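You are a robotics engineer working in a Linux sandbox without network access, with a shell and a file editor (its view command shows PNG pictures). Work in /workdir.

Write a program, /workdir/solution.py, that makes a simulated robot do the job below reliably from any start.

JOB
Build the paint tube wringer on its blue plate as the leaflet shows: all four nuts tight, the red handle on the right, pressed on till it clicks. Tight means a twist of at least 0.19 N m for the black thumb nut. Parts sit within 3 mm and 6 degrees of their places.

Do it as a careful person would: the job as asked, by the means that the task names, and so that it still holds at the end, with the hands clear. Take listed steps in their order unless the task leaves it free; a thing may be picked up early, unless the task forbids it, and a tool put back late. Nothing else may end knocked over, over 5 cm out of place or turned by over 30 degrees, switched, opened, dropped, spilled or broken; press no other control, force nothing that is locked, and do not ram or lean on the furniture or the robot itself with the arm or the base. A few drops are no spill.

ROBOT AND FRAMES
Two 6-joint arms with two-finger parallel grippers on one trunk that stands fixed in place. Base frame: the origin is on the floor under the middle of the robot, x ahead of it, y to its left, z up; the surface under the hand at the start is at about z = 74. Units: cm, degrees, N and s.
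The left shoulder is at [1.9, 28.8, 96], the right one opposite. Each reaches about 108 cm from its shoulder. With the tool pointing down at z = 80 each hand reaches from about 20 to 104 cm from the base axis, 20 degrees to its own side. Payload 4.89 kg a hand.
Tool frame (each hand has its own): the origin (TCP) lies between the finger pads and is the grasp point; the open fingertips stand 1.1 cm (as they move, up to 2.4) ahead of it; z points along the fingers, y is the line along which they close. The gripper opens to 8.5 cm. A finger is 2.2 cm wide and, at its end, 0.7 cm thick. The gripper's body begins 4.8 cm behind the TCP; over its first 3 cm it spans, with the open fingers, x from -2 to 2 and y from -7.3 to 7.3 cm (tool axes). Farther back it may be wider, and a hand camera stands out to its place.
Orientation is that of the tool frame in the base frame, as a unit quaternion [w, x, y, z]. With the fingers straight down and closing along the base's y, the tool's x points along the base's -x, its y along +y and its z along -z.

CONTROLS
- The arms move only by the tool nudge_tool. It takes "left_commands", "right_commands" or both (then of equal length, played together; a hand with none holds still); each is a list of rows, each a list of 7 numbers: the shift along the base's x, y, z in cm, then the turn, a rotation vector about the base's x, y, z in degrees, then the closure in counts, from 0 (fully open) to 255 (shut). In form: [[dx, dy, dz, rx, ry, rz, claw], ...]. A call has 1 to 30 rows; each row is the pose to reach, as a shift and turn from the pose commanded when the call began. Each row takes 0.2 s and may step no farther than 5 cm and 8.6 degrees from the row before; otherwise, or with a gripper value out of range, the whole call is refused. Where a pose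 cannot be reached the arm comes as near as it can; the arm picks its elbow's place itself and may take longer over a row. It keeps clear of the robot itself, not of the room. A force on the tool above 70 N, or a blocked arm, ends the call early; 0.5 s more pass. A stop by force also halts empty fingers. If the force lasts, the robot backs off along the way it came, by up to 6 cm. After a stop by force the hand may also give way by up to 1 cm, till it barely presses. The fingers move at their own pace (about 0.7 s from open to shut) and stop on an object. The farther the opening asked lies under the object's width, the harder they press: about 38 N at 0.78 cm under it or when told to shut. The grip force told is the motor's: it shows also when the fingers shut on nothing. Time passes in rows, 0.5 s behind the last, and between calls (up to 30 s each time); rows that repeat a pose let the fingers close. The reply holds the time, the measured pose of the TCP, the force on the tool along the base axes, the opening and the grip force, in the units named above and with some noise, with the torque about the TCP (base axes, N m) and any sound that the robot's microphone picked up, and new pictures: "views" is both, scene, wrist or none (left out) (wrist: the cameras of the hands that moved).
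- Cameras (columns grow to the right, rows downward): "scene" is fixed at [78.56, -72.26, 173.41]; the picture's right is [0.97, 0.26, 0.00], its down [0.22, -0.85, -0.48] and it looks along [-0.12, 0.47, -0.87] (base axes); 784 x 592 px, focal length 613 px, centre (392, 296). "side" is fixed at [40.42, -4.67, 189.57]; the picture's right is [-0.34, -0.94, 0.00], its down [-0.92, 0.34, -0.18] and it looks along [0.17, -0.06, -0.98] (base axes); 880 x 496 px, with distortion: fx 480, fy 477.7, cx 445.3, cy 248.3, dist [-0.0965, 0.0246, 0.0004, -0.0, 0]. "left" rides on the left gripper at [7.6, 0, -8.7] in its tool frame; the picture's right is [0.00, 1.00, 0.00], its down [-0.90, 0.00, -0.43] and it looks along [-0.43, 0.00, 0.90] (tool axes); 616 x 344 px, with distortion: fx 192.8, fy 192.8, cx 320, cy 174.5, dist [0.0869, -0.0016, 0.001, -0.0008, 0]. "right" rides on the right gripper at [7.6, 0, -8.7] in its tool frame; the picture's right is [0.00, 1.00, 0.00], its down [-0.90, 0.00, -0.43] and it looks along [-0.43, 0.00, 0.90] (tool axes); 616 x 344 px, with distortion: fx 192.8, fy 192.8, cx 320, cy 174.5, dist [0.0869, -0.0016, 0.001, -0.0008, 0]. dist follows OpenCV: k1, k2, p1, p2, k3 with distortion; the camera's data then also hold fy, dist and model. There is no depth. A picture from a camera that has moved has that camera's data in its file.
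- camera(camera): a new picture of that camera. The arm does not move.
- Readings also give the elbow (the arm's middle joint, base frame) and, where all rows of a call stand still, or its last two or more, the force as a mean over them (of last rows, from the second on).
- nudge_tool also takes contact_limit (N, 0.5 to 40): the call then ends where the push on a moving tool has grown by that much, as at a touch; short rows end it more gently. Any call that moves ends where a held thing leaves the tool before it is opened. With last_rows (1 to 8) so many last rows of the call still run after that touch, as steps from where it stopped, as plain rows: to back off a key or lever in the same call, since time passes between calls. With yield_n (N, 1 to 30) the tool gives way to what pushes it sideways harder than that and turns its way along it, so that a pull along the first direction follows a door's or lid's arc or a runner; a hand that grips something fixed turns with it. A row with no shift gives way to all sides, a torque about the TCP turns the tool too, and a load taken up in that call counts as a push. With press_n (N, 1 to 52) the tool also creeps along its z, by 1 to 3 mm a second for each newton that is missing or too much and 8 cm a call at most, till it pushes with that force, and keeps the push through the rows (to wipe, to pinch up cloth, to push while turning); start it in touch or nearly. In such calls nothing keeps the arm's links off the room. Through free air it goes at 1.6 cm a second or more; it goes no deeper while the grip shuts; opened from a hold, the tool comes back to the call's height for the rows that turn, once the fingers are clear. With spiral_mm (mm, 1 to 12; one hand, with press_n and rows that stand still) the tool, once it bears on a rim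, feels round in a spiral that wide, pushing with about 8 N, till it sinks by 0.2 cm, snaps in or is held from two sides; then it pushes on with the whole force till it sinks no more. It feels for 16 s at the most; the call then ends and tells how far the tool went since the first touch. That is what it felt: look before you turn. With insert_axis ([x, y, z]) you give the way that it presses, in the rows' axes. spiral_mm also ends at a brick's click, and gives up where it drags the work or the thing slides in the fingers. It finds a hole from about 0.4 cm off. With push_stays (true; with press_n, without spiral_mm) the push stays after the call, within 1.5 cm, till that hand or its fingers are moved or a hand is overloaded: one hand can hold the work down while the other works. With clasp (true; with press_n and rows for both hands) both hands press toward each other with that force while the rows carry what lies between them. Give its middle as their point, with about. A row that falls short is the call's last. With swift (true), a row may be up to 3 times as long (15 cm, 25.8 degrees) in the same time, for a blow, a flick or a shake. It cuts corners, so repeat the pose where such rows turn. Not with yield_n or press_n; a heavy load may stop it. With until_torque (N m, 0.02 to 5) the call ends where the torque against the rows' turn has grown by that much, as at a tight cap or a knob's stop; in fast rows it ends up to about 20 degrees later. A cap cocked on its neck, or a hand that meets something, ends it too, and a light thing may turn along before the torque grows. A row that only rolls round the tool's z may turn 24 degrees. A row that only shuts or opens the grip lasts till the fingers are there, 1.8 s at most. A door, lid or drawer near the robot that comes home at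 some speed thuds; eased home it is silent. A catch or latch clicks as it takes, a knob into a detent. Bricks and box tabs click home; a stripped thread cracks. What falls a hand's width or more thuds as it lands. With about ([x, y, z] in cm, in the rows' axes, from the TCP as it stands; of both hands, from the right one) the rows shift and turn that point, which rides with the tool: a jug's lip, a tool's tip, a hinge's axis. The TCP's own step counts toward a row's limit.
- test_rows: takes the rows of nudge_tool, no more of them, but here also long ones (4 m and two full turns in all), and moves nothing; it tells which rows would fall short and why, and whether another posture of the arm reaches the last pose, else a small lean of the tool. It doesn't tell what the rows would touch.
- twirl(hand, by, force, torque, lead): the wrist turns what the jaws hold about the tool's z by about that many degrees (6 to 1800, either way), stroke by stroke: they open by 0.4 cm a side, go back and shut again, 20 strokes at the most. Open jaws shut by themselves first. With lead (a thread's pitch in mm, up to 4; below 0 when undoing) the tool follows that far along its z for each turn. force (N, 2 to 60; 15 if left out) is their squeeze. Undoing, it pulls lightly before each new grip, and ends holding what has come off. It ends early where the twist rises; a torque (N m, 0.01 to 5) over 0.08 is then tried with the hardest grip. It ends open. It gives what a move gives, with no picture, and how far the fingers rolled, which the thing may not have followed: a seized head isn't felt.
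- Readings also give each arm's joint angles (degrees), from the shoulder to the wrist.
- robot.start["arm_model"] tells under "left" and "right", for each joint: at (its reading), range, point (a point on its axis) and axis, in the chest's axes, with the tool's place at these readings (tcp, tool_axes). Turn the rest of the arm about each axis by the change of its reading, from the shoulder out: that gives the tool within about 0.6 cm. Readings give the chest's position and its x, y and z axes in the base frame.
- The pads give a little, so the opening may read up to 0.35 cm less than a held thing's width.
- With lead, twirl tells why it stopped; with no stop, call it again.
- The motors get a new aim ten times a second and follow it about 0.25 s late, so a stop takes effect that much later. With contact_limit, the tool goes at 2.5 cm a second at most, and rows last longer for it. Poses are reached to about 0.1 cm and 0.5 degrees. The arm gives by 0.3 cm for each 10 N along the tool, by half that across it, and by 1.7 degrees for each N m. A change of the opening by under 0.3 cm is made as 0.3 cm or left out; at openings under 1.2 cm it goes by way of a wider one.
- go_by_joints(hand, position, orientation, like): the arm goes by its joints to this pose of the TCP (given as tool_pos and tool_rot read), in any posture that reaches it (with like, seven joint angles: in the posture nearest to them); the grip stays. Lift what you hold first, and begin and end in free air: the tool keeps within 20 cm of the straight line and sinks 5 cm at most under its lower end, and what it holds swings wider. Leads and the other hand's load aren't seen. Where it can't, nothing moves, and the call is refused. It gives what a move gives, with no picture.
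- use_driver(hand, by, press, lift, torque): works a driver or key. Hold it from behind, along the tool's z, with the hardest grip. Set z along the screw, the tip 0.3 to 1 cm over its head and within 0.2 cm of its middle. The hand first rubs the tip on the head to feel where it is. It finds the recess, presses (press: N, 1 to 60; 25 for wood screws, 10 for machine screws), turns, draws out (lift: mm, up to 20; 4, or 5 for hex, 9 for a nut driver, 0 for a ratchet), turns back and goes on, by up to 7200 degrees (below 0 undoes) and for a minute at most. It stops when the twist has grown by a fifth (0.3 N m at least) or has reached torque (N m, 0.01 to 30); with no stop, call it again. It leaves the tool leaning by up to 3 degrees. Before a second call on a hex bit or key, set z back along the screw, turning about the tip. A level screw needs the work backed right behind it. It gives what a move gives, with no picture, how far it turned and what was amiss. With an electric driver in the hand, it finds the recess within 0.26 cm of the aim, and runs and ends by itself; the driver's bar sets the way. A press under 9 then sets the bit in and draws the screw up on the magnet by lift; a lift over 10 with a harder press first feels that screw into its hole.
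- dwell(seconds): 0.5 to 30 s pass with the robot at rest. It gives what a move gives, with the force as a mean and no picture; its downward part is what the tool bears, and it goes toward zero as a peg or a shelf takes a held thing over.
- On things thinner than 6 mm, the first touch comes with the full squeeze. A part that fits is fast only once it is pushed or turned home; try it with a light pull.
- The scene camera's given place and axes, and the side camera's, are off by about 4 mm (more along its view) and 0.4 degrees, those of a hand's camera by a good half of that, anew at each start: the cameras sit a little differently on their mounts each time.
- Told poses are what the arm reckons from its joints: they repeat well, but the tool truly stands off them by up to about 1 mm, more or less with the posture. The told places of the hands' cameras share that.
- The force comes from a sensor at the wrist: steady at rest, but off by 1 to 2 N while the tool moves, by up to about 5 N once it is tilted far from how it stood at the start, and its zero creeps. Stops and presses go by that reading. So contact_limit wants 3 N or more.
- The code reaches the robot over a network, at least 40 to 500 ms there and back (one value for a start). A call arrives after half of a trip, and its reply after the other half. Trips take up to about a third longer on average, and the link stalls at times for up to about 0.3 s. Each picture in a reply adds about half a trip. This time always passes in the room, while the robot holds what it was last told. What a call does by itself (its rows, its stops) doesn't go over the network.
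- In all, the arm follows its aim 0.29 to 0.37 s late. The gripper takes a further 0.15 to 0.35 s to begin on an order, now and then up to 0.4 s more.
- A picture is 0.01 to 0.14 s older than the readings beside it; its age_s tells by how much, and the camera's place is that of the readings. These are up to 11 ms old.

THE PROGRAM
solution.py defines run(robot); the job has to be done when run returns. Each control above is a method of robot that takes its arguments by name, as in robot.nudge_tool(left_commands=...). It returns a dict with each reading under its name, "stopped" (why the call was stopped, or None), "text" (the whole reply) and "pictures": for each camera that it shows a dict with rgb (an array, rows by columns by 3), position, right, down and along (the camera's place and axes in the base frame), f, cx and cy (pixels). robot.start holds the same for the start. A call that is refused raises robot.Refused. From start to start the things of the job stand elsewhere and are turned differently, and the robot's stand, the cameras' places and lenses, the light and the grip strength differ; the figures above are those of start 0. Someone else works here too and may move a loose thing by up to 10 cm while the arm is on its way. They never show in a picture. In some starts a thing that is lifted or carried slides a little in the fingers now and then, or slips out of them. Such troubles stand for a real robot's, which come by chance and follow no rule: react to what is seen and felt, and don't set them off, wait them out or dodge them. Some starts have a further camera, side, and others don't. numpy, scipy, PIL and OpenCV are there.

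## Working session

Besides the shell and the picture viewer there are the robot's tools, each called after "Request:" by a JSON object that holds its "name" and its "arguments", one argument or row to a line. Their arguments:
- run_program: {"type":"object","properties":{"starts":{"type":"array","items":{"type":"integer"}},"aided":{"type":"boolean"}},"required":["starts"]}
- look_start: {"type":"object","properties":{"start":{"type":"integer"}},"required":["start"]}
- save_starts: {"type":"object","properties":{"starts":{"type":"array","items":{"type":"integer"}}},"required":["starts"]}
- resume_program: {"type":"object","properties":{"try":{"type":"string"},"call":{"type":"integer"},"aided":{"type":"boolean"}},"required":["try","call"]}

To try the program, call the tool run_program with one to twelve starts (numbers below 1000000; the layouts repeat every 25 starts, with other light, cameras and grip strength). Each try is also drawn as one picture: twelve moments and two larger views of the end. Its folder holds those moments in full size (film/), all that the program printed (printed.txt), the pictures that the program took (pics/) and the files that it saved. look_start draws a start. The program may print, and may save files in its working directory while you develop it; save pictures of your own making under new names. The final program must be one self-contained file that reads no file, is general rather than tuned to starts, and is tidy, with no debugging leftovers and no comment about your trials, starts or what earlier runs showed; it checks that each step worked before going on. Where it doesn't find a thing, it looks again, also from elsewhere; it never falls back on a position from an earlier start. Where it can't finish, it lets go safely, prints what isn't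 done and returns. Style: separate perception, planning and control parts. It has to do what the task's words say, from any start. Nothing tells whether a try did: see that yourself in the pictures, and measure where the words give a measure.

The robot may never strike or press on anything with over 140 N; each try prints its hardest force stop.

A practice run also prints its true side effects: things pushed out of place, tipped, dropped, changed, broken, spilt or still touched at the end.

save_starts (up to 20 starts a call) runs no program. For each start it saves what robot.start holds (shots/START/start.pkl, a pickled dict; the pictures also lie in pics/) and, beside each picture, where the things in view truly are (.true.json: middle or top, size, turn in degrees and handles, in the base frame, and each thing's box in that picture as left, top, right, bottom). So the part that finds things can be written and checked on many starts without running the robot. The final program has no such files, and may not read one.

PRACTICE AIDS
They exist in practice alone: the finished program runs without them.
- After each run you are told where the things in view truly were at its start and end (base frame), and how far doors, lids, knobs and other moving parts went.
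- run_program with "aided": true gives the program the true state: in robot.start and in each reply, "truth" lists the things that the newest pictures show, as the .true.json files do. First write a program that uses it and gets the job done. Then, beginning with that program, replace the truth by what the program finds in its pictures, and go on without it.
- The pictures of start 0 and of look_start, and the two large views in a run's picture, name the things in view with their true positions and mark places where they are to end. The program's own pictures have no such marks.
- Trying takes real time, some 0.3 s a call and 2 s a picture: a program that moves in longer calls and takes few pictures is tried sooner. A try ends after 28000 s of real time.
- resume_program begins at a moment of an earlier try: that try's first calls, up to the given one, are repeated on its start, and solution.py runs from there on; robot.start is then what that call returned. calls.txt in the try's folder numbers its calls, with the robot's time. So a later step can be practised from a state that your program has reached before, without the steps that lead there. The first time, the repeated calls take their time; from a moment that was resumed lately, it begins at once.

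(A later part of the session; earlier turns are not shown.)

Request:
{"name": "run_program", "arguments": {
  "starts": [139,133,136,132,108,111,126,103],
  "aided": true
}}

```text
start 139: the program ran to its end; ended at 2317 s after 727 calls; force stops 0; side effects: none; picture: runs/029_start139/film.png
truly, at the start (base frame, cm): wringer cheek middle [69.3, 17.0, 77.1], turned 107.0 degrees; bronze bearing block middle [61.1, -3.0, 74.7], turned 135.0 degrees; black spacer block middle [66.8, 28.3, 75.2], turned 64.0 degrees; white bearing block middle [52.3, -8.4, 74.7], turned 140.0 degrees; red bridge bar middle [67.0, -26.5, 76.1], turned -90.0 degrees; wringer cheek middle [92.5, 21.0, 77.1], turned -132.0 degrees; bronze bearing block middle [72.2, 7.1, 74.7], turned -47.0 degrees; black spacer block middle [83.8, -1.7, 75.2], turned -167.0 degrees; white bearing block middle [59.8, -10.7, 74.7], turned 60.0 degrees; red bridge bar middle [67.0, -31.3, 76.1], turned -90.0 degrees; silver roller middle [76.2, -32.4, 76.7], turned 158.0 degrees; gold roller middle [81.8, -32.9, 76.7], turned 138.0 degrees; black thumb nut middle [48.8, -26.2, 74.6], turned 12.0 degrees; black thumb nut middle [67.2, -34.6, 75.4], turned 1.0 degrees; black thumb nut middle [54.8, -41.8, 74.6], turned 81.0 degrees; black thumb nut middle [69.8, -42.5, 75.4], turned -90.0 degrees
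truly, at the end (base frame, cm): wringer cheek middle [73.5, -3.6, 77.9], turned 90.0 degrees; bronze bearing block middle [73.5, -3.6, 76.3], turned 90.0 degrees; black spacer block middle [73.5, -14.3, 78.3], turned 90.0 degrees; white bearing block middle [73.5, -3.7, 80.3], turned 90.0 degrees; red bridge bar middle [73.5, -3.6, 81.6], turned -90.0 degrees; wringer cheek middle [73.5, -14.2, 77.9], turned -90.0 degrees; bronze bearing block middle [73.5, -14.2, 76.3], turned -90.0 degrees; black spacer block middle [73.5, -3.6, 78.3], turned 90.0 degrees; white bearing block middle [73.5, -14.3, 80.3], turned -90.0 degrees; red bridge bar middle [73.5, -14.3, 81.6], turned -91.0 degrees; silver roller middle [73.5, -9.0, 77.1], turned 41.0 degrees; gold roller middle [73.5, -9.7, 79.6], turned 81.0 degrees; black thumb nut middle [76.1, -14.3, 82.7], turned -7.0 degrees; black thumb nut middle [76.1, -3.7, 82.7], turned -37.0 degrees; black thumb nut middle [70.9, -14.3, 82.7], turned 74.0 degrees; black thumb nut middle [70.9, -3.7, 82.7], turned -98.0 degrees
(drop bronze block)
bronze block: it has slipped out of the fingers
white block: it is no longer where it was
(drop white block)
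white block: it has slipped out of the fingers
(drop white block)
white block: it has slipped out of the fingers
(drop red bar)
red bar: it has slipped out of the fingers
The wringer is built.
calls 727 time 2317.1 cpu 296

start 133: the program ran to its end; ended at 2368 s after 804 calls; force stops 0; side effects: none; picture: runs/029_start133/film.png
truly, at the start (base frame, cm): wringer cheek middle [79.8, -25.1, 77.1], turned -58.0 degrees; bronze bearing block middle [58.6, 0.2, 74.7], turned -12.0 degrees; black spacer block middle [55.6, -7.5, 75.2], turned 70.0 degrees; white bearing block middle [74.0, -1.6, 74.7], turned 66.0 degrees; red bridge bar middle [62.0, -36.5, 76.1], turned -90.0 degrees; wringer cheek middle [79.2, 7.3, 77.1], turned 172.0 degrees; bronze bearing block middle [50.5, -6.6, 74.7], turned 67.0 degrees; black spacer block middle [56.3, -15.4, 75.2], turned -39.0 degrees; white bearing block middle [50.0, 9.0, 74.7], turned 112.0 degrees; red bridge bar middle [62.0, -41.3, 76.1], turned -90.0 degrees; silver roller middle [73.5, -39.1, 76.7], turned 172.0 degrees; gold roller middle [79.1, -38.2, 76.7], turned 152.0 degrees; black thumb nut middle [52.9, -29.9, 74.6], turned -154.0 degrees; black thumb nut middle [64.8, -47.0, 75.4], turned -90.0 degrees; black thumb nut middle [42.9, -48.6, 74.6], turned 128.0 degrees; black thumb nut middle [60.2, -54.6, 75.4], turned 70.0 degrees
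truly, at the end (base frame, cm): wringer cheek middle [68.5, -13.8, 77.9], turned 90.0 degrees; bronze bearing block middle [68.5, -24.4, 76.3], turned -90.0 degrees; black spacer block middle [68.5, -24.3, 78.3], turned 90.0 degrees; white bearing block middle [68.4, -13.8, 80.3], turned 90.0 degrees; red bridge bar middle [68.5, -13.7, 81.6], turned -90.0 degrees; wringer cheek middle [68.5, -24.3, 77.9], turned -90.0 degrees; bronze bearing block middle [68.5, -13.7, 76.3], turned 90.0 degrees; black spacer block middle [68.5, -13.7, 78.3], turned -90.0 degrees; white bearing block middle [68.5, -24.3, 80.3], turned 90.0 degrees; red bridge bar middle [68.5, -24.3, 81.6], turned 90.0 degrees; silver roller middle [68.5, -18.9, 77.1], turned 4.0 degrees; gold roller middle [68.5, -19.9, 79.6], turned 60.0 degrees; black thumb nut middle [71.1, -13.7, 82.7], turned -89.0 degrees; black thumb nut middle [71.1, -24.3, 82.7], turned -90.0 degrees; black thumb nut middle [65.9, -24.3, 82.7], turned 133.0 degrees; black thumb nut middle [65.9, -13.7, 82.7], turned 75.0 degrees
(drop cheek)
cheek: it has slipped out of the fingers
(drop bronze block)
bronze block: it has slipped out of the fingers
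(drop red bar)
red bar: it has slipped out of the fingers
(drop red bar)
red bar: it has slipped out of the fingers
red bar: it has slipped out of the fingers
(drop thumb nut)
thumb nut: it has slipped out of the fingers
(drop red handle)
red handle: it has slipped out of the fingers
The wringer is built.
calls 804 time 2367.7 cpu 246

start 136: the program ran to its end; ended at 4394 s after 1363 calls; force stops 0; side effects: none; picture: runs/029_start136/film.png
truly, at the start (base frame, cm): wringer cheek middle [74.3, 8.1, 77.1], turned -109.0 degrees; bronze bearing block middle [78.4, -7.4, 74.7], turned 110.0 degrees; black spacer block middle [47.3, 11.4, 75.2], turned 49.0 degrees; white bearing block middle [57.1, -17.5, 74.7], turned -147.0 degrees; red bridge bar middle [49.2, -26.9, 76.1], turned -90.0 degrees; wringer cheek middle [69.4, 0.3, 77.1], turned -111.0 degrees; bronze bearing block middle [77.3, -18.4, 74.7], turned 160.0 degrees; black spacer block middle [41.1, -2.4, 75.2], turned 147.0 degrees; white bearing block middle [57.6, -2.4, 74.7], turned 120.0 degrees; red bridge bar middle [49.2, -31.7, 76.1], turned -90.0 degrees; silver roller middle [74.7, -41.7, 76.7], turned 155.0 degrees; gold roller middle [80.3, -42.5, 76.7], turned 135.0 degrees; black thumb nut middle [61.1, -39.7, 74.6], turned 105.0 degrees; black thumb nut middle [52.0, -37.4, 75.4], turned -90.0 degrees; black thumb nut middle [46.5, -45.0, 75.4], turned 40.0 degrees; black thumb nut middle [52.6, -44.3, 75.4], turned 83.0 degrees
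truly, at the end (base frame, cm): wringer cheek middle [68.5, -24.4, 77.9], turned 90.0 degrees; bronze bearing block middle [68.5, -13.7, 76.3], turned 90.0 degrees; black spacer block middle [68.6, -24.4, 78.3], turned 90.0 degrees; white bearing block middle [68.6, -24.4, 80.3], turned 90.0 degrees; red bridge bar middle [68.4, -13.8, 81.6], turned 90.0 degrees; wringer cheek middle [68.5, -13.7, 77.9], turned -90.0 degrees; bronze bearing block middle [68.6, -24.4, 76.3], turned 89.0 degrees; black spacer block middle [68.5, -13.6, 78.3], turned 90.0 degrees; white bearing block middle [68.5, -13.7, 80.3], turned 90.0 degrees; red bridge bar middle [68.6, -24.3, 81.6], turned -90.0 degrees; silver roller middle [68.5, -19.1, 77.1], turned 0.0 degrees; gold roller middle [68.6, -19.9, 79.6], turned -180.0 degrees; black thumb nut middle [71.1, -13.7, 82.7], turned 99.0 degrees; black thumb nut middle [71.1, -24.3, 82.7], turned -90.0 degrees; black thumb nut middle [65.9, -24.3, 83.3], turned 65.0 degrees; black thumb nut middle [65.9, -13.7, 82.7], turned 74.0 degrees
(drop cheek)
cheek: it has slipped out of the fingers
(drop cheek)
cheek: it has slipped out of the fingers
(drop bronze block)
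bronze block: it has slipped out of the fingers
(drop silver roller)
silver roller: it has slipped out of the fingers
(drop gold roller)
gold roller: it has slipped out of the fingers
(drop white block)
white block: it has slipped out of the fingers
(drop red bar)
red bar: it has slipped out of the fingers
thumb nut: it did not run down its stud
(drop thumb nut)
thumb nut: it has slipped out of the fingers
Stopped: no thumb nut is to be seen. Not done: thumb nut, red handle
calls 1363 time 4393.9 cpu 848

start 132: the program ran to its end; ended at 1976 s after 896 calls; force stops 0; side effects: none; picture: runs/029_start132/film.png
truly, at the start (base frame, cm): wringer cheek middle [61.8, -19.6, 77.1], turned 73.0 degrees; bronze bearing block middle [61.3, -7.6, 74.7], turned 13.0 degrees; black spacer block middle [88.3, -18.5, 75.2], turned 136.0 degrees; white bearing block middle [62.5, 12.9, 74.7], turned -92.0 degrees; red bridge bar middle [65.4, -38.4, 76.1], turned -87.0 degrees; wringer cheek middle [59.8, 4.9, 77.1], turned -118.0 degrees; bronze bearing block middle [80.0, -10.1, 74.7], turned 19.0 degrees; black spacer block middle [70.1, -7.8, 75.2], turned 162.0 degrees; white bearing block middle [70.0, 5.5, 74.7], turned -45.0 degrees; red bridge bar middle [65.6, -43.2, 76.1], turned -87.0 degrees; silver roller middle [80.9, -45.9, 76.7], turned 157.0 degrees; gold roller middle [86.5, -46.5, 76.7], turned 137.0 degrees; black thumb nut middle [59.4, -52.0, 74.6], turned -122.0 degrees; black thumb nut middle [65.1, -47.4, 75.4], turned -164.0 degrees; black thumb nut middle [54.3, -55.4, 74.6], turned 23.0 degrees; black thumb nut middle [72.2, -55.7, 74.8], turned 117.0 degrees
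truly, at the end (base frame, cm): wringer cheek middle [78.5, -18.7, 77.9], turned 90.0 degrees; bronze bearing block middle [78.4, -29.4, 76.3], turned -90.0 degrees; black spacer block middle [78.2, -18.7, 81.4], turned 90.0 degrees; white bearing block middle [62.5, 12.9, 74.7], turned -92.0 degrees; red bridge bar middle [65.4, -38.4, 76.1], turned -87.0 degrees; wringer cheek middle [78.4, -29.4, 77.9], turned 90.0 degrees; bronze bearing block middle [78.5, -18.6, 76.3], turned 90.0 degrees; black spacer block middle [63.0, -23.0, 75.2], turned 90.0 degrees; white bearing block middle [70.0, 5.5, 74.7], turned -45.0 degrees; red bridge bar middle [65.6, -43.2, 76.1], turned -87.0 degrees; silver roller middle [78.5, -24.0, 77.1], turned 0.0 degrees; gold roller middle [86.5, -46.5, 76.7], turned 176.0 degrees; black thumb nut middle [59.4, -52.0, 74.6], turned -122.0 degrees; black thumb nut middle [65.1, -47.4, 75.4], turned -164.0 degrees; black thumb nut middle [54.3, -55.4, 74.6], turned 23.0 degrees; black thumb nut middle [72.2, -55.7, 74.8], turned 117.0 degrees
w's line, as far along as the tool got)
black spacer: the right arm fell short (stopped in row 2 (right hand): the force on the tool changed by as much as was asked; the commanded pose now lies on the row's line, as far along as the tool got)
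black spacer: the right arm fell short (stopped in row 2 (right hand): the force on the tool changed by as much as was asked; the commanded pose now lies on the row's line, as far along as the tool got)
black spacer: the right arm fell short (stopped in row 2 (right hand): the force on the tool changed by as much as was asked; the commanded pose now lies on the row's line, as far along as the tool got)
black spacer: the right arm fell short (stopped in row 2 (right hand): the force on the tool changed by as much as was asked; the commanded pose now lies on the row's line, as far along as the tool got)
black spacer: the right arm fell short (stopped in row 2 (right hand): the force on the tool changed by as much as was asked; the commanded pose now lies on the row's line, as far along as the tool got)
black spacer: the right arm fell short (stopped in row 2 (right hand): the force on the tool changed by as much as was asked; the commanded pose now lies on the row's line, as far along as the tool got)
black spacer: the right arm fell short (stopped in row 1 (right hand): the force on the tool changed by as much as was asked; the commanded pose now lies on the row's line, as far along as the tool got)
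black spacer: the right arm fell short (stopped in row 2 (right hand): the force on the tool changed by as much as was asked; the commanded pose now lies on the row's line, as far along as the tool got)
black spacer: the right arm fell short (stopped in row 2 (right hand): the force on the tool changed by as much as was asked; the commanded pose now lies on the row's line, as far along as the tool got)
black spacer: the right arm fell short (stopped in row 2 (right hand): the force on the tool changed by as much as was asked; the commanded pose now lies on the row's line, as far along as the tool got)
black spacer: the right arm fell short (stopped in row 2 (right hand): the force on the tool changed by as much as was asked; the commanded pose now lies on the row's line, as far along as the tool got)
Stopped: the black spacer could not be fitted. Not done: black spacer, black spacer, gold roller, white block, white block, red bar, red bar, thumb nut, thumb nut, thumb nut, thumb nut, red handle
calls 896 time 1975.5 cpu 319

start 108: the program ran to its end; ended at 2594 s after 769 calls; force stops 0; side effects: none; picture: runs/029_start108/film.png
truly, at the start (base frame, cm): wringer cheek middle [79.9, -25.1, 77.1], turned -58.0 degrees; bronze bearing block middle [58.6, 0.2, 74.7], turned -12.0 degrees; black spacer block middle [55.6, -7.5, 75.2], turned 70.0 degrees; white bearing block middle [74.0, -1.6, 74.7], turned 66.0 degrees; red bridge bar middle [62.0, -36.5, 76.1], turned -90.0 degrees; wringer cheek middle [79.2, 7.4, 77.1], turned 172.0 degrees; bronze bearing block middle [50.5, -6.6, 74.7], turned 67.0 degrees; black spacer block middle [56.3, -15.4, 75.2], turned -39.0 degrees; white bearing block middle [50.0, 9.0, 74.7], turned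 112.0 degrees; red bridge bar middle [62.0, -41.3, 76.1], turned -90.0 degrees; silver roller middle [73.6, -39.1, 76.7], turned 172.0 degrees; gold roller middle [79.2, -38.2, 76.7], turned 152.0 degrees; black thumb nut middle [52.9, -29.9, 74.6], turned -154.0 degrees; black thumb nut middle [64.8, -47.0, 75.4], turned -90.0 degrees; black thumb nut middle [42.9, -48.6, 74.6], turned 128.0 degrees; black thumb nut middle [60.2, -54.6, 75.4], turned 70.0 degrees
truly, at the end (base frame, cm): wringer cheek middle [68.5, -13.7, 77.9], turned 90.0 degrees; bronze bearing block middle [68.6, -24.3, 76.3], turned -89.0 degrees; black spacer block middle [68.5, -24.3, 78.3], turned 90.0 degrees; white bearing block middle [68.5, -13.7, 80.3], turned 90.0 degrees; red bridge bar middle [68.5, -13.8, 81.6], turned -90.0 degrees; wringer cheek middle [68.5, -24.3, 77.9], turned -90.0 degrees; bronze bearing block middle [68.5, -13.7, 76.3], turned 90.0 degrees; black spacer block middle [68.5, -13.7, 78.3], turned -90.0 degrees; white bearing block middle [68.5, -24.3, 80.3], turned 90.0 degrees; red bridge bar middle [68.5, -24.3, 81.6], turned -90.0 degrees; silver roller middle [68.5, -19.1, 77.1], turned 0.0 degrees; gold roller middle [68.5, -19.7, 79.6], turned -118.0 degrees; black thumb nut middle [71.1, -13.7, 82.7], turned -174.0 degrees; black thumb nut middle [71.1, -24.3, 82.7], turned -88.0 degrees; black thumb nut middle [65.9, -24.3, 82.7], turned 135.0 degrees; black thumb nut middle [65.9, -13.7, 82.7], turned 78.0 degrees
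(drop cheek)
cheek: it has slipped out of the fingers
(drop silver roller)
silver roller: it has slipped out of the fingers
(drop black spacer)
black spacer: it has slipped out of the fingers
(drop gold roller)
gold roller: it has slipped out of the fingers
(drop red bar)
red bar: it has slipped out of the fingers
thumb nut: it did not run down its stud
(drop thumb nut)
thumb nut: it has slipped out of the fingers
(drop red handle)
red handle: it has slipped out of the fingers
The wringer is built.
calls 769 time 2594.1 cpu 232

start 111: the program ran to its end; ended at 2803 s after 903 calls; force stops 0; side effects: none; picture: runs/029_start111/film.png
truly, at the start (base frame, cm): wringer cheek middle [74.3, 8.1, 77.1], turned -108.0 degrees; bronze bearing block middle [78.4, -7.4, 74.7], turned 110.0 degrees; black spacer block middle [47.3, 11.4, 75.2], turned 49.0 degrees; white bearing block middle [57.1, -17.5, 74.7], turned -147.0 degrees; red bridge bar middle [49.2, -26.9, 76.1], turned -90.0 degrees; wringer cheek middle [69.4, 0.3, 77.1], turned -111.0 degrees; bronze bearing block middle [77.3, -18.4, 74.7], turned 160.0 degrees; black spacer block middle [41.1, -2.4, 75.2], turned 147.0 degrees; white bearing block middle [57.6, -2.4, 74.7], turned 120.0 degrees; red bridge bar middle [49.2, -31.7, 76.1], turned -90.0 degrees; silver roller middle [74.7, -41.7, 76.7], turned 155.0 degrees; gold roller middle [80.3, -42.5, 76.7], turned 135.0 degrees; black thumb nut middle [61.1, -39.6, 74.6], turned 105.0 degrees; black thumb nut middle [52.0, -37.4, 75.4], turned -90.0 degrees; black thumb nut middle [46.5, -45.0, 75.4], turned 40.0 degrees; black thumb nut middle [52.6, -44.3, 75.4], turned 83.0 degrees
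truly, at the end (base frame, cm): wringer cheek middle [68.5, -24.3, 77.9], turned -90.0 degrees; bronze bearing block middle [68.5, -13.7, 76.3], turned 90.0 degrees; black spacer block middle [68.5, -24.3, 78.3], turned 90.0 degrees; white bearing block middle [68.5, -13.7, 80.3], turned -90.0 degrees; red bridge bar middle [68.5, -13.7, 81.6], turned -90.0 degrees; wringer cheek middle [68.4, -13.7, 77.9], turned -90.0 degrees; bronze bearing block middle [68.5, -24.3, 76.3], turned -90.0 degrees; black spacer block middle [68.5, -13.7, 78.3], turned 90.0 degrees; white bearing block middle [68.5, -24.3, 80.3], turned 90.0 degrees; red bridge bar middle [68.5, -24.3, 81.6], turned 91.0 degrees; silver roller middle [68.5, -19.0, 77.1], turned 48.0 degrees; gold roller middle [68.4, -19.8, 79.6], turned 172.0 degrees; black thumb nut middle [71.1, -13.7, 82.7], turned 90.0 degrees; black thumb nut middle [71.1, -24.3, 82.7], turned -7.0 degrees; black thumb nut middle [65.9, -24.3, 82.7], turned 18.0 degrees; black thumb nut middle [65.9, -13.7, 82.7], turned 74.0 degrees
(drop bronze block)
bronze block: it has slipped out of the fingers
(drop bronze block)
bronze block: it has slipped out of the fingers
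(drop white block)
white block: it has slipped out of the fingers
(drop white block)
white block: it has slipped out of the fingers
red bar: it has slipped out of the fingers
red bar: it has slipped out of the fingers
(drop red bar)
red bar: it has slipped out of the fingers
thumb nut: it did not run down its stud
(drop thumb nut)
thumb nut: it has slipped out of the fingers
(drop thumb nut)
thumb nut: it has slipped out of the fingers
The wringer is built.
calls 903 time 2802.9 cpu 293

start 126: the program ran to its end; ended at 2618 s after 740 calls; force stops 0; side effects: none; picture: runs/029_start126/film.png
truly, at the start (base frame, cm): wringer cheek middle [75.9, 12.2, 77.1], turned 137.0 degrees; bronze bearing block middle [60.6, -11.7, 74.7], turned 170.0 degrees; black spacer block middle [52.5, -9.6, 75.2], turned -93.0 degrees; white bearing block middle [67.8, 25.1, 74.7], turned -152.0 degrees; red bridge bar middle [67.2, -30.8, 76.1], turned -99.0 degrees; wringer cheek middle [89.4, 30.2, 77.1], turned -159.0 degrees; bronze bearing block middle [75.6, 21.4, 74.7], turned 81.0 degrees; black spacer block middle [83.2, -1.5, 75.2], turned -33.0 degrees; white bearing block middle [70.6, 5.5, 74.7], turned 51.0 degrees; red bridge bar middle [66.4, -35.6, 76.1], turned -99.0 degrees; silver roller middle [79.4, -31.1, 76.7], turned 130.0 degrees; gold roller middle [84.1, -34.2, 76.7], turned 110.0 degrees; black thumb nut middle [47.3, -25.1, 74.6], turned 72.0 degrees; black thumb nut middle [68.2, -41.6, 75.4], turned -99.0 degrees; black thumb nut middle [54.7, -37.9, 74.6], turned 105.0 degrees; black thumb nut middle [61.7, -45.6, 75.4], turned -65.0 degrees
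truly, at the end (base frame, cm): wringer cheek middle [73.5, -3.6, 77.9], turned -90.0 degrees; bronze bearing block middle [73.6, -3.6, 76.3], turned 90.0 degrees; black spacer block middle [73.5, -14.4, 78.3], turned -90.0 degrees; white bearing block middle [73.5, -14.4, 80.3], turned -90.0 degrees; red bridge bar middle [73.5, -3.8, 81.6], turned -90.0 degrees; wringer cheek middle [73.5, -14.4, 77.9], turned -90.0 degrees; bronze bearing block middle [73.6, -14.3, 76.3], turned 90.0 degrees; black spacer block middle [73.5, -3.6, 78.3], turned -90.0 degrees; white bearing block middle [73.5, -3.6, 80.3], turned 90.0 degrees; red bridge bar middle [73.5, -14.2, 81.6], turned -90.0 degrees; silver roller middle [73.5, -9.0, 77.1], turned 7.0 degrees; gold roller middle [73.5, -9.9, 79.6], turned 0.0 degrees; black thumb nut middle [76.1, -3.7, 82.7], turned 57.0 degrees; black thumb nut middle [76.1, -14.3, 82.7], turned -104.0 degrees; black thumb nut middle [70.9, -3.7, 82.7], turned 94.0 degrees; black thumb nut middle [70.9, -14.3, 82.7], turned -76.0 degrees
(drop cheek)
cheek: it has slipped out of the fingers
(drop cheek)
cheek: it has slipped out of the fingers
(drop black spacer)
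black spacer: it has slipped out of the fingers
(drop gold roller)
gold roller: it has slipped out of the fingers
(drop white block)
white block: it has slipped out of the fingers
thumb nut: it did not run down its stud
The wringer is built.
calls 740 time 2617.7 cpu 231

start 103: the program ran to its end; ended at 2672 s after 806 calls; force stops 0; side effects: none; picture: runs/029_start103/film.png
truly, at the start (base frame, cm): wringer cheek middle [95.2, -22.9, 77.1], turned -120.0 degrees; bronze bearing block middle [94.8, -12.2, 74.7], turned -81.0 degrees; black spacer block middle [67.4, -6.2, 75.2], turned -126.0 degrees; white bearing block middle [89.1, 14.9, 74.7], turned -69.0 degrees; red bridge bar middle [77.6, -36.6, 76.1], turned -91.0 degrees; wringer cheek middle [79.8, 4.5, 77.1], turned -28.0 degrees; bronze bearing block middle [87.0, -4.5, 74.7], turned -28.0 degrees; black spacer block middle [67.9, -14.9, 75.2], turned 122.0 degrees; white bearing block middle [99.3, 11.6, 74.7], turned 69.0 degrees; red bridge bar middle [77.5, -41.4, 76.1], turned -91.0 degrees; silver roller middle [88.4, -43.4, 76.7], turned 163.0 degrees; gold roller middle [94.1, -43.4, 76.7], turned 143.0 degrees; black thumb nut middle [68.9, -40.0, 74.6], turned 42.0 degrees; black thumb nut middle [81.8, -47.7, 75.4], turned -37.0 degrees; black thumb nut middle [76.7, -55.7, 75.1], turned 48.0 degrees; black thumb nut middle [81.6, -53.8, 75.4], turned -110.0 degrees
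truly, at the end (base frame, cm): wringer cheek middle [83.5, -13.6, 77.9], turned -90.0 degrees; bronze bearing block middle [83.5, -24.4, 76.3], turned -89.0 degrees; black spacer block middle [83.5, -24.4, 78.3], turned -90.0 degrees; white bearing block middle [83.5, -13.7, 80.3], turned -90.0 degrees; red bridge bar middle [83.5, -13.7, 81.6], turned -90.0 degrees; wringer cheek middle [83.5, -24.3, 77.9], turned -90.0 degrees; bronze bearing block middle [83.5, -13.6, 76.3], turned -90.0 degrees; black spacer block middle [83.5, -13.6, 78.3], turned 90.0 degrees; white bearing block middle [83.5, -24.4, 80.3], turned 90.0 degrees; red bridge bar middle [83.5, -24.3, 81.6], turned -91.0 degrees; silver roller middle [83.5, -19.0, 77.1], turned 15.0 degrees; gold roller middle [83.5, -19.9, 79.6], turned 176.0 degrees; black thumb nut middle [86.1, -13.7, 82.7], turned 54.0 degrees; black thumb nut middle [86.1, -24.3, 82.7], turned -44.0 degrees; black thumb nut middle [80.9, -24.3, 82.7], turned -40.0 degrees; black thumb nut middle [80.9, -13.7, 82.7], turned -123.0 degrees
(drop cheek)
cheek: it has slipped out of the fingers
(drop bronze block)
bronze block: it has slipped out of the fingers
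(drop black spacer)
black spacer: it has slipped out of the fingers
(drop white block)
white block: it has slipped out of the fingers
(drop red bar)
red bar: it has slipped out of the fingers
thumb nut: it did not run down its stud
(drop thumb nut)
thumb nut: it has slipped out of the fingers
(drop red handle)
red handle: it has slipped out of the fingers
The wringer is built.
calls 806 time 2671.5 cpu 247
```

```bash
cd /workdir && grep -c "leant on" runs/029_*/trace.txt; ls runs/029_start136 runs/029_start132; tail -n 40 runs/029_start136/printed.txt; wc -l src/*.py
```

```text
runs/029_start103/trace.txt:0
runs/029_start108/trace.txt:0
runs/029_start111/trace.txt:0
runs/029_start126/trace.txt:0
runs/029_start132/trace.txt:0
runs/029_start133/trace.txt:0
runs/029_start136/trace.txt:0
runs/029_start139/trace.txt:0
runs/029_start132:
calls.txt
film
film.png
pics
printed.txt
solution.py
trace.txt
views.pkl

runs/029_start136:
calls.txt
film
film.png
pics
printed.txt
solution.py
trace.txt
views.pkl
(drop cheek)
cheek: it has slipped out of the fingers
(drop cheek)
cheek: it has slipped out of the fingers
(drop bronze block)
bronze block: it has slipped out of the fingers
(drop silver roller)
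silver roller: it has slipped out of the fingers
(drop gold roller)
gold roller: it has slipped out of the fingers
(drop white block)
white block: it has slipped out of the fingers
(drop red bar)
red bar: it has slipped out of the fingers
thumb nut: it did not run down its stud
(drop thumb nut)
thumb nut: it has slipped out of the fingers
Stopped: no thumb nut is to be seen. Not done: thumb nut, red handle
calls 1363 time 4393.9 cpu 848
   219 src/a_geometry.py
   269 src/b_parts.py
   747 src/c_perception.py
   428 src/d_planning.py
   633 src/e_control.py
  2296 total
```

```bash
cd /workdir && cat src/a_geometry.py src/b_parts.py
```

```text
"""Builds the paint tube wringer on its blue plate, in the order of its leaflet.

The hands' cameras survey the table, are calibrated on the plate and measure each part by fitting
its model to their pictures. The right hand fits the parts by touch. A part that lies awkwardly is
first laid down handier, one that is moved or slips is looked for again, and each step is checked
before the next begins.

Sections: geometry, the parts, perception, planning, control.
"""

import copy
import itertools
from dataclasses import dataclass, replace
from functools import cached_property, lru_cache

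import cv2
import numpy as np
from scipy.spatial import ConvexHull
from scipy.spatial.transform import Rotation


# ======================================================================================
# Geometry (cm, degrees; a pose is a 4 x 4 matrix)
# ======================================================================================

X, Y, Z = np.eye(3)


def pose(position=(0, 0, 0), rotation=np.eye(3)):
    matrix = np.eye(4)
    matrix[:3, :3], matrix[:3, 3] = rotation, position
    return matrix


def turn(vector):
    """Rotation matrix of a rotation vector in degrees."""
    return cv2.Rodrigues(np.radians(np.asarray(vector, float)))[0]


def turn_vector(rotation):
    return Rotation.from_matrix(rotation).as_rotvec(degrees=True)


def turn_between(a, b):
    cosine = ((a[:3, :3] * b[:3, :3]).sum() - 1) / 2
    return np.degrees(np.arccos(np.clip(cosine, -1, 1)))


def swing(start, end):
    """The least rotation that takes one direction to another."""
    return turn(unit(np.cross(start, end)) * angle_between(start, end))


def inverse(matrix):
    return pose(-matrix[:3, :3].T @ matrix[:3, 3], matrix[:3, :3].T)


def apply(matrix, points):
    return np.asarray(points, float) @ matrix[:3, :3].T + matrix[:3, 3]


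def shifted(matrix, shift):
    return pose(matrix[:3, 3] + shift, matrix[:3, :3])


def nudged(matrix, step):
    """The pose shifted by step[:3] and turned about its own origin by step[3:]."""
    return pose(matrix[:3, 3] + step[:3], turn(step[3:]) @ matrix[:3, :3])


def unit(vectors):
    vectors = np.asarray(vectors, float)
    return vectors / (np.linalg.norm(vectors, axis=-1, keepdims=True) + 1e-12)


def angle_between(a, b):
    return np.degrees(np.arccos(np.clip(unit(a) @ unit(b), -1, 1)))


def heading(direction):
    return np.degrees(np.arctan2(direction[1], direction[0]))


def wrapped(angle, period=360):
    return (angle + period / 2) % period - period / 2


def outermost(points, direction):
    """The middle of those points that lie farthest in a direction."""
    return points[points @ direction > (points @ direction).max() - 0.1].mean(0)


def box(x, y, z):
    """Corners of a box; a number stands for a range centred on zero."""
    ranges = [(-r / 2, r / 2) if np.isscalar(r) else r for r in (x, y, z)]
    return np.array(list(itertools.product(*ranges)), float)


def prism(outline, axis, low, high):
    """Corners of a convex outline drawn out along an axis (0, 1 or 2)."""
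    return np.vstack([np.insert(np.array(outline, float), axis, level, 1) for level in (low, high)])


def circle(radius, centre=(0, 0), sides=24):
    angles = np.arange(sides) * 2 * np.pi / sides
    return radius * np.c_[np.cos(angles), np.sin(angles)] + centre


def spokes_round(axis):
    """Unit vectors all round an axis."""
    first = unit(np.cross(axis, (0.3, 0.5, 0.7)))
    return circle(1, sides=20) @ np.array([first, np.cross(axis, first)])


def cylinder(radius, axis, low, high, centre=(0, 0), sides=24):
    return prism(circle(radius, centre, sides), axis, low, high)


def capsule(radius, start, end):
    """Corners of a rod with round ends."""
    ball = np.vstack([np.insert(circle(np.cos(angle), sides=12), 2, np.sin(angle), 1)
                      for angle in np.radians(range(-75, 76, 30))])
    return np.vstack([1.06 * radius * ball + centre for centre in (start, end)])


class Solid:
    """A union of convex pieces, with points sampled along the edges that a picture shows.

    holes are (centre, normal, radius) of circles that lie in the solid's faces.
    """

    SHARP = np.cos(np.radians(35))

    def __init__(self, pieces, holes=(), spacing=0.14):
        self.pieces = [np.asarray(piece, float) for piece in pieces]
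        self.holes = [(np.array(c, float), np.array(n, float), r) for c, n, r in holes]
        self.spacing = spacing
        self.hulls = [ConvexHull(piece) for piece in self.pieces]
        self.planes = [np.unique(hull.equations.round(7), axis=0) for hull in self.hulls]
        self.corners = np.vstack(self.pieces)
        self.radius = np.linalg.norm(self.corners, axis=1).max()

    @cached_property
    def edges(self):
        """Rows of point, tangent, the normals of the two faces, and whether it is sharp."""
        samples = np.vstack([self._edge_samples(hull) for hull in self.hulls])
        samples = samples[self._is_real_edge(samples)]
        return np.vstack([samples] + [self._hole_samples(*hole) for hole in self.holes])

    @cached_property
    def probes(self):
        """Points on the corners and edges, thinned out, to test for collisions with."""
        points = np.vstack([self.corners, self.edges[:, :3]])
        return points[np.unique(np.round(points / 0.3), axis=0, return_index=True)[1]]

    def _edge_samples(self, hull):
        samples = []
        for face, neighbours in enumerate(hull.neighbors):
            for corner, other in enumerate(neighbours):
                left, right = hull.equations[[face, other], :3]
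                if other < face or left @ right > 0.9999:
                    continue
                a, b = hull.points[np.delete(hull.simplices[face], corner)]
                count = max(1, round(np.linalg.norm(b - a) / self.spacing))
                for share in (np.arange(count) + 0.5) / count:
                    samples.append([*(a + share * (b - a)), *unit(b - a), *left, *right,
                                    left @ right < self.SHARP])
        return np.array(samples)

    def _is_real_edge(self, samples):
        """False where an edge is buried in another piece or runs through a flat face."""
        angles = (np.arange(24) + 0.5) * np.pi / 12
        u, v = samples[:, 6:9], np.cross(samples[:, 3:6], samples[:, 6:9])
        ring = samples[:, None, :3] + 0.01 * (
            np.cos(angles)[:, None] * u[:, None] + np.sin(angles)[:, None] * v[:, None])
        filled = (self.distance(ring) < 0).sum(1)
        return np.where(samples[:, 12] > 0, (abs(filled - 12) > 1) & (filled < 22), filled <= 12)

    @staticmethod
    def _hole_samples(centre, normal, radius):
        spokes = spokes_round(normal)
        normals = np.tile(normal, (len(spokes), 1))
        return np.c_[centre + radius * spokes, np.cross(normal, spokes), normals, normals,
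                     np.ones(len(spokes))]

    def placed(self, place):
        return [apply(place, piece) for piece in self.pieces]

    def distance(self, points):
        """A lower bound of the distance to the solid; negative inside it."""
        return np.min([(points @ p[:, :3].T + p[:, 3]).max(-1) for p in self.planes], axis=0)

    def gap(self, points, far):
        """The least distance of any of the points, or `far` if none is nearer."""
        low, high = self.corners.min(0) - far, self.corners.max(0) + far
        near = points[((points > low) & (points < high)).all(1)]
        return min(far, self.distance(near).min()) if len(near) else far

    def hides(self, points, eye):
        """Which of the points the solid hides from the eye (all in the solid's frame)."""
        hidden = np.zeros(len(points), bool)
        for planes in self.planes:
            start = points @ planes[:, :3].T + planes[:, 3] + 0.012
            slope = (eye - points) @ planes[:, :3].T
            crossing = -start / np.where(abs(slope) < 1e-9, 1e-9, slope)
            enter = np.where(slope <= -1e-9, crossing, 0).max(1)
            leave = np.where(slope > -1e-9, crossing, 1).min(1)
            hidden |= np.maximum(enter, 0) < np.minimum(leave, 1)
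        return hidden

    def visible_edges(self, eye):
        """Points and tangents of the edge samples that are seen from the eye."""
        points, tangents, left, right, sharp = np.split(self.edges, (3, 6, 9, 12), axis=1)
        sight = unit(eye - points)
        left, right = (sight * left).sum(1), (sight * right).sum(1)
        facing = np.where(sharp[:, 0] > 0, np.maximum(left, right) > 0.03, left * right < 0)
        index = np.flatnonzero(facing)
        index = index[~self.hides(points[index], eye)]
        return points[index], tangents[index]


# ======================================================================================
# The parts, the leaflet's steps and the gripper
#
# A part's frame has its origin in the part's middle and lies as in the finished wringer:
# x away from the robot, y along the rollers to the left, z up.
# ======================================================================================

TABLE = 74.0
SIDES = (-1, 1)
HALF_TURNS = [turn(180 * axis) for axis in (X, Y, Z)]

PLATE_TOP, CHEEK_TOP, STUD_TOP = 0.8, 7.1, 9.5
ROLLER_X, STUD_SPREAD, CHEEK_Y = 1.0, 2.6, 5.3
STUDS = [(ROLLER_X + a * STUD_SPREAD, b * CHEEK_Y) for a in (1, -1) for b in (1, -1)]


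def plate_solid(stud_foot):
    ramp = [(-5.56, 0.7), (-5.56, 0.85), (-1.59, 3.6), (-1.03, 3.6), (-1.03, 0.7)]
    bolts = [cylinder(0.533, 2, 0.7, 1.1, (4.9 * a, 7.9 * b), 6) for a in SIDES for b in SIDES]
    studs = [cylinder(0.3, 2, stud_foot, STUD_TOP, centre) for centre in STUDS]
    return Solid([box(11.97, 17.96, (0, PLATE_TOP)), prism(ramp, 1, -3.4, 3.4)] + bolts + studs,
                 spacing=0.2)


def board_solid():
    rails = [box((1.2 * side, 2.0 * side), (0.9, 9.6), (0.7, 1.6)) for side in SIDES]
    return Solid([box(10.0, 20.8, (0, 0.8))] + rails, spacing=0.4)


def cradle_solid():
    forks = [box((1.8 * a, 3.8 * a), (4.9 * b, 5.7 * b), (0.7, 3.0)) for a in SIDES for b in SIDES]
    return Solid([box(9.6, 12.6, (0, 0.8))] + forks, spacing=0.4)


def cheek_solid():
    posts = [box((1.02 * side, 3.8 * side), 1.6, 6.3) for side in SIDES]
    holes = [((STUD_SPREAD * a, 0, 3.15 * b), b * Z, 0.33) for a in SIDES for b in SIDES]
    return Solid(posts + [box(2.2, 1.6, (-3.15, -2.35))], holes)


def block_solid(height, groove_below, groove_above):
    core = (0.45 * groove_below - height / 2, height / 2 - 0.45 * groove_above)
    pieces = [box(1.1, 2.4, core)]
    for side in SIDES:
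        pieces.append(box((0.5 * side, 0.97 * side), 2.4, height))
        pieces += [box((0.9 * side, 1.4 * side), (0.85 * end, 1.2 * end), height) for end in SIDES]
    return Solid(pieces, spacing=0.1)


def bar_solid():
    holes = [((STUD_SPREAD * a, 0, 0.5 * b), b * Z, 0.34) for a in SIDES for b in SIDES]
    return Solid([box(7.6, 1.6, 1.0)], holes)


def roller_solid(splined):
    pieces = [cylinder(1.15, 1, -3.9, 3.9), cylinder(0.5, 1, -6.7, 6.7)]
    return Solid(pieces + [cylinder(0.42, 1, -8.4, -6.6)] * splined)


def nut_solid():
    head, boss = cylinder(1.16, 2, -0.23, 0.65, sides=48), cylinder(0.65, 2, -0.65, -0.2)
    return Solid([head, boss], [(0.65 * side * Z, side * Z, 0.28) for side in SIDES])


def handle_solid():
    """The mouth of its bore lies at y = 2.2."""
    hub = np.vstack([cylinder(0.9, 1, 0.5, 2.2), cylinder(0.4, 1, -0.4, 0.5)])
    wing = np.array([(0, -0.1), (1.48, 0.9), (2.88, 0.22), (2.87, -2.12), (1.28, -2.18),
                     (0, -1.18)])
    wings = [prism(wing * (side, 1), 2, -0.33, 0.33) for side in SIDES]
    return Solid([hub] + wings, [((0, 2.2, 0), Y, 0.42)], spacing=0.1)


@dataclass(eq=False)
class Site:
    """Where a part can be pinched: a point, the line of closing and the width there.

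    The line may turn about `axis` by the angles in `rolls`.
    """

    point: tuple
    across: np.ndarray
    width: float
    axis: np.ndarray = None
    rolls: tuple = (0,)
    thin: bool = False  # whether a finger may pass over the part's edge when the line is turned
    keep_off: float = 0.0  # how far from the point the fingertips have to stay

    def extra_depth(self, roll):
        sag = self.thin * self.width / 2 * abs(np.sin(np.radians(roll)))
        return max(sag - 0.2, 0) - self.keep_off


@dataclass(eq=False)
class Kind:
    """A kind of thing. It goes into its seat by its first site."""

    name: str
    colour: str
    solid: Solid
    symmetries: list = ()
    sites: list = ()
    round_about: np.ndarray = None
    count: int = 1
    depth: float = 0.0  # how far the fingertips reach past the first site
    stored_at: float = 0.0  # how high above the table it is kept
    mouth: float = 0.0  # how high above the table its origin is when it begins to go in
    short: float = 0.0  # how far above its seat it stops while the fingers hold it
    leans: tuple = ()  # tilts at which it can be laid down, so that it stays or rights itself
    hop: float = 0.0  # how far above the table it may be let go
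    sure: float = 0.58  # the score from which a close look is believed; lower if the part mirrors

    @property
    def shallowest(self):
        """The least depth at which the fingertips still hold it."""
        rounded = any(site.axis is not None for site in self.sites)
        return 0.1 if rounded else 0.35 - min(self.height(np.eye(3)), 0.8)

    def height(self, rotation):
        """How high its origin lies when it rests on a level surface, turned so."""
        return -(self.solid.corners @ rotation[2, :3]).min()

    @cached_property
    def rests(self):
        """The ways it can lie on a table, from upright to upside down."""
        ways = [np.eye(3), *(turn(90 * axis) for axis in (X, -X, Y, -Y)), HALF_TURNS[1]]
        highest = min(3.3, 2.2 * self.height(ways[0]))
        return sorted((way for way in ways if self.height(way) <= highest), key=self.tilt)

    @cached_property
    def lays(self):
        """The ways it can be put on a table, the best first."""
        leaning = [turn(tilt * axis) for tilt in self.leans for axis in (X, -X, Y, -Y)]
        return sorted(self.rests + leaning, key=self.tilt)

    def alike(self, place):
        """The poses that look the same as this one."""
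        return [place] + [place @ pose(rotation=symmetry) for symmetry in self.symmetries]

    def tilt(self, place):
        """By how much a thing turned so leans from upright."""
        ups = [twin[2, :3] for twin in self.alike(pose(rotation=place[:3, :3]))]
        if self.round_about is None:
            return min(angle_between(up, Z) for up in ups)
        wanted = angle_between(Z, self.round_about)
        return min(abs(angle_between(up, self.round_about) - wanted) for up in ups)

    def levelled(self, place, within):
        """The pose swung onto the way of resting that it is within some degrees of, if any."""
        if self.round_about is None:
            aims = [(axis * np.sign(axis[2]), Z) for axis in place[:3, :3].T]
        else:
            axis = place[:3, :3] @ self.round_about
            aims = [(axis, unit(axis * (1, 1, 0))), (axis, Z * np.sign(axis[2]))]
        now, aim = min(aims, key=lambda pair: angle_between(*pair))
        if angle_between(now, aim) < within:
            return pose(place[:3, 3], swing(now, aim) @ place[:3, :3])
        return None


def block_sites(height):
    return [Site((0, 0, 0), Y, 2.4), Site((0, 0, 0), X, 2.8), Site((0, 0, 0), Z, height)]


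PLATE = Kind("plate", "blue", plate_solid(stud_foot=0.7))
PLATE_MARKS = plate_solid(stud_foot=7.6)  # below their threads the studs mirror the plate
BOARD = Kind("board", "wood", board_solid())
CRADLE = Kind("cradle", "wood", cradle_solid(), HALF_TURNS[2:])

ALL_ROUND = range(-180, 180, 15)
ROLLER_SITES = [*(Site((0, along, 0), X, 2.3, Y, ALL_ROUND) for along in (0, -2.6, 2.6)),
                Site((0, 0, 0), Y, 7.8, keep_off=0.85)]
CHEEK_SITES = [Site((0, 0, 1.6), X, 7.6), Site((2.4, 0, 1.6), Y, 1.6), Site((2.4, 0, 0), Z, 6.3),
               Site((2.41, 0, 0), X, 2.78), Site((2.4, 0, -1.6), Y, 1.6)]
BAR_SITES = [Site((0, 0, 0), X, 7.6)] + [Site((along, 0, 0), across, width) for along in (0, 2.6)
                                         for across, width in ((Y, 1.6), (Z, 1.0))]
NUT_SITES = [Site((0, 0, 0.2), Y, 2.4, Z, range(0, 90, 15)), Site((0, 0, 0), Z, 1.3)]
HANDLE_SITES = [Site((0, -0.9, 0), X, 5.78, Y, range(-15, 16, 3), thin=True),
                Site((0, 1.7, 0), X, 1.8, Y, ALL_ROUND), Site((2, -0.9, 0), Z, 0.66)]

CHEEK = Kind("cheek", "grey", cheek_solid(), HALF_TURNS[2:], CHEEK_SITES,
             count=2, depth=0.95, mouth=STUD_TOP + 3.15, sure=0.51)
BRONZE = Kind("bronze block", "yellow", block_solid(1.5, False, True), HALF_TURNS[2:],
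              block_sites(1.5), count=2, depth=0.5, mouth=CHEEK_TOP + 0.75)
SPACER = Kind("black spacer", "black", block_solid(2.5, True, True), HALF_TURNS,
              block_sites(2.5), count=2, depth=-0.1, mouth=CHEEK_TOP + 1.25)
WHITE = Kind("white block", "grey", block_solid(1.4, True, False), HALF_TURNS[2:],
             block_sites(1.4), count=2, mouth=CHEEK_TOP + 0.7, short=0.5)
SILVER = Kind("silver roller", "grey", roller_solid(False), HALF_TURNS[2:], ROLLER_SITES, Y,
              depth=0.5, stored_at=1.55, mouth=CHEEK_TOP + 0.5, short=0.4)
GOLD = Kind("gold roller", "yellow", roller_solid(True), [], ROLLER_SITES, Y,
            depth=0.7, stored_at=1.55, mouth=CHEEK_TOP + 0.5)
BAR = Kind("red bar", "red", bar_solid(), HALF_TURNS, BAR_SITES,
           count=2, depth=0.3, stored_at=1.6, mouth=STUD_TOP + 0.5, hop=0.7)
NUT = Kind("thumb nut", "black", nut_solid(), [turn(90 * k * Z) for k in (1, 2, 3)], NUT_SITES, Z,
           count=4, depth=0.45, stored_at=0.3, mouth=STUD_TOP + 0.65, short=0.45,
           leans=(45,), hop=0.7)
HANDLE = Kind("red handle", "red", handle_solid(), HALF_TURNS[1:2], HANDLE_SITES,
              depth=0.6, stored_at=0.85)
PARTS = [CHEEK, BRONZE, SILVER, SPACER, GOLD, WHITE, BAR, NUT, HANDLE]


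@dataclass(eq=False)
class Thing:
    kind: Kind
    place: np.ndarray
    score: float = 1.0  # how well the pictures bear it out, up to 1
    evidence: float = 0.0  # how much of them it explains, to compare its poses by

    @property
    def position(self):
        return self.place[:3, 3]

    @property
    def shape(self):
        return self.kind.solid, self.place

    @property
    def pieces(self):
        return self.kind.solid.placed(self.place)

    def apart(self, point):
        return np.linalg.norm(self.position - point)


def leaflet_steps():
    """Each part and its seat in the plate's frame, in the leaflet's order."""
    def pair(kind, height):
        return [(kind, (ROLLER_X, side * CHEEK_Y, height)) for side in (1, -1)]

    return [*pair(CHEEK, 3.95), *pair(BRONZE, 2.35), (SILVER, (ROLLER_X, 0, 3.1)),
            *pair(SPACER, 4.35), (GOLD, (ROLLER_X, 0, 5.6)), *pair(WHITE, 6.3), *pair(BAR, 7.6),
            *[(NUT, (x, y, 8.75)) for x, y in STUDS], (HANDLE, (ROLLER_X, -9.1, 5.6))]


DOWN = np.diag([-1.0, 1.0, -1.0])
WIDEST = 8.5
CAMERA_MOUNT = pose((7.58, 0, -8.74), turn((0, -25.5, 0)) @ turn((0, 0, 90)))
WRIST = Solid([cylinder(4.3, 2, -29, -7.8, sides=8), box((3, 10), 4, (-13, -7.8)),
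               box((-5.6, -3), 3.6, (-12.2, -8))], spacing=1.0)
WRIST_JOINTS = Solid([capsule(6.9, 0 * X, 10 * Y), capsule(6.9, 10 * Y, (12.7, 10, 0))], spacing=4)
FOREARM = Solid([capsule(6.9, 12.7 * X, (12.7, 25, 0))], spacing=4)


def tip_ahead(opening):
    """How far the fingertips stand ahead of the TCP."""
    return np.sqrt(5.7 ** 2 - (opening / 2 - 0.55) ** 2) - 3.29


@lru_cache
def finger_solid(opening):
    """The fingers with their links, and the palm, in the tool's frame."""
    tip = np.array([opening / 2, tip_ahead(opening)])
    knuckle, outer = circle(0.62, tip + (0.55, -5.15), 8), circle(0.62, tip + (2.55, -5.25), 8)
    outlines = [(1.1, tip + [(0, 0), (0.7, 0), (0.75, -3.75), (0, -3.75)]),
                (0.7, tip + [(0.6, -0.2), (1.12, -0.65), (1.2, -5), (0.6, -5)]),
                (1.95, np.vstack([knuckle, circle(0.7, (1.1, -8.0), 8)])),
                (1.35, np.vstack([knuckle, outer, circle(0.8, (6.9, -8.4), 8)]))]
    pieces = [prism(outline * (side, 1), 0, -half, half)
              for half, outline in outlines for side in SIDES]
    return Solid(pieces + [box(4.0, 5.0, (-9, -5.1))], spacing=0.5)


def pad_solid(opening):
    tip = tip_ahead(opening)
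    return Solid([box(2.2, (side * opening / 2, side * (opening / 2 + 0.6)), (tip - 3.75, tip))
                  for side in SIDES])
```

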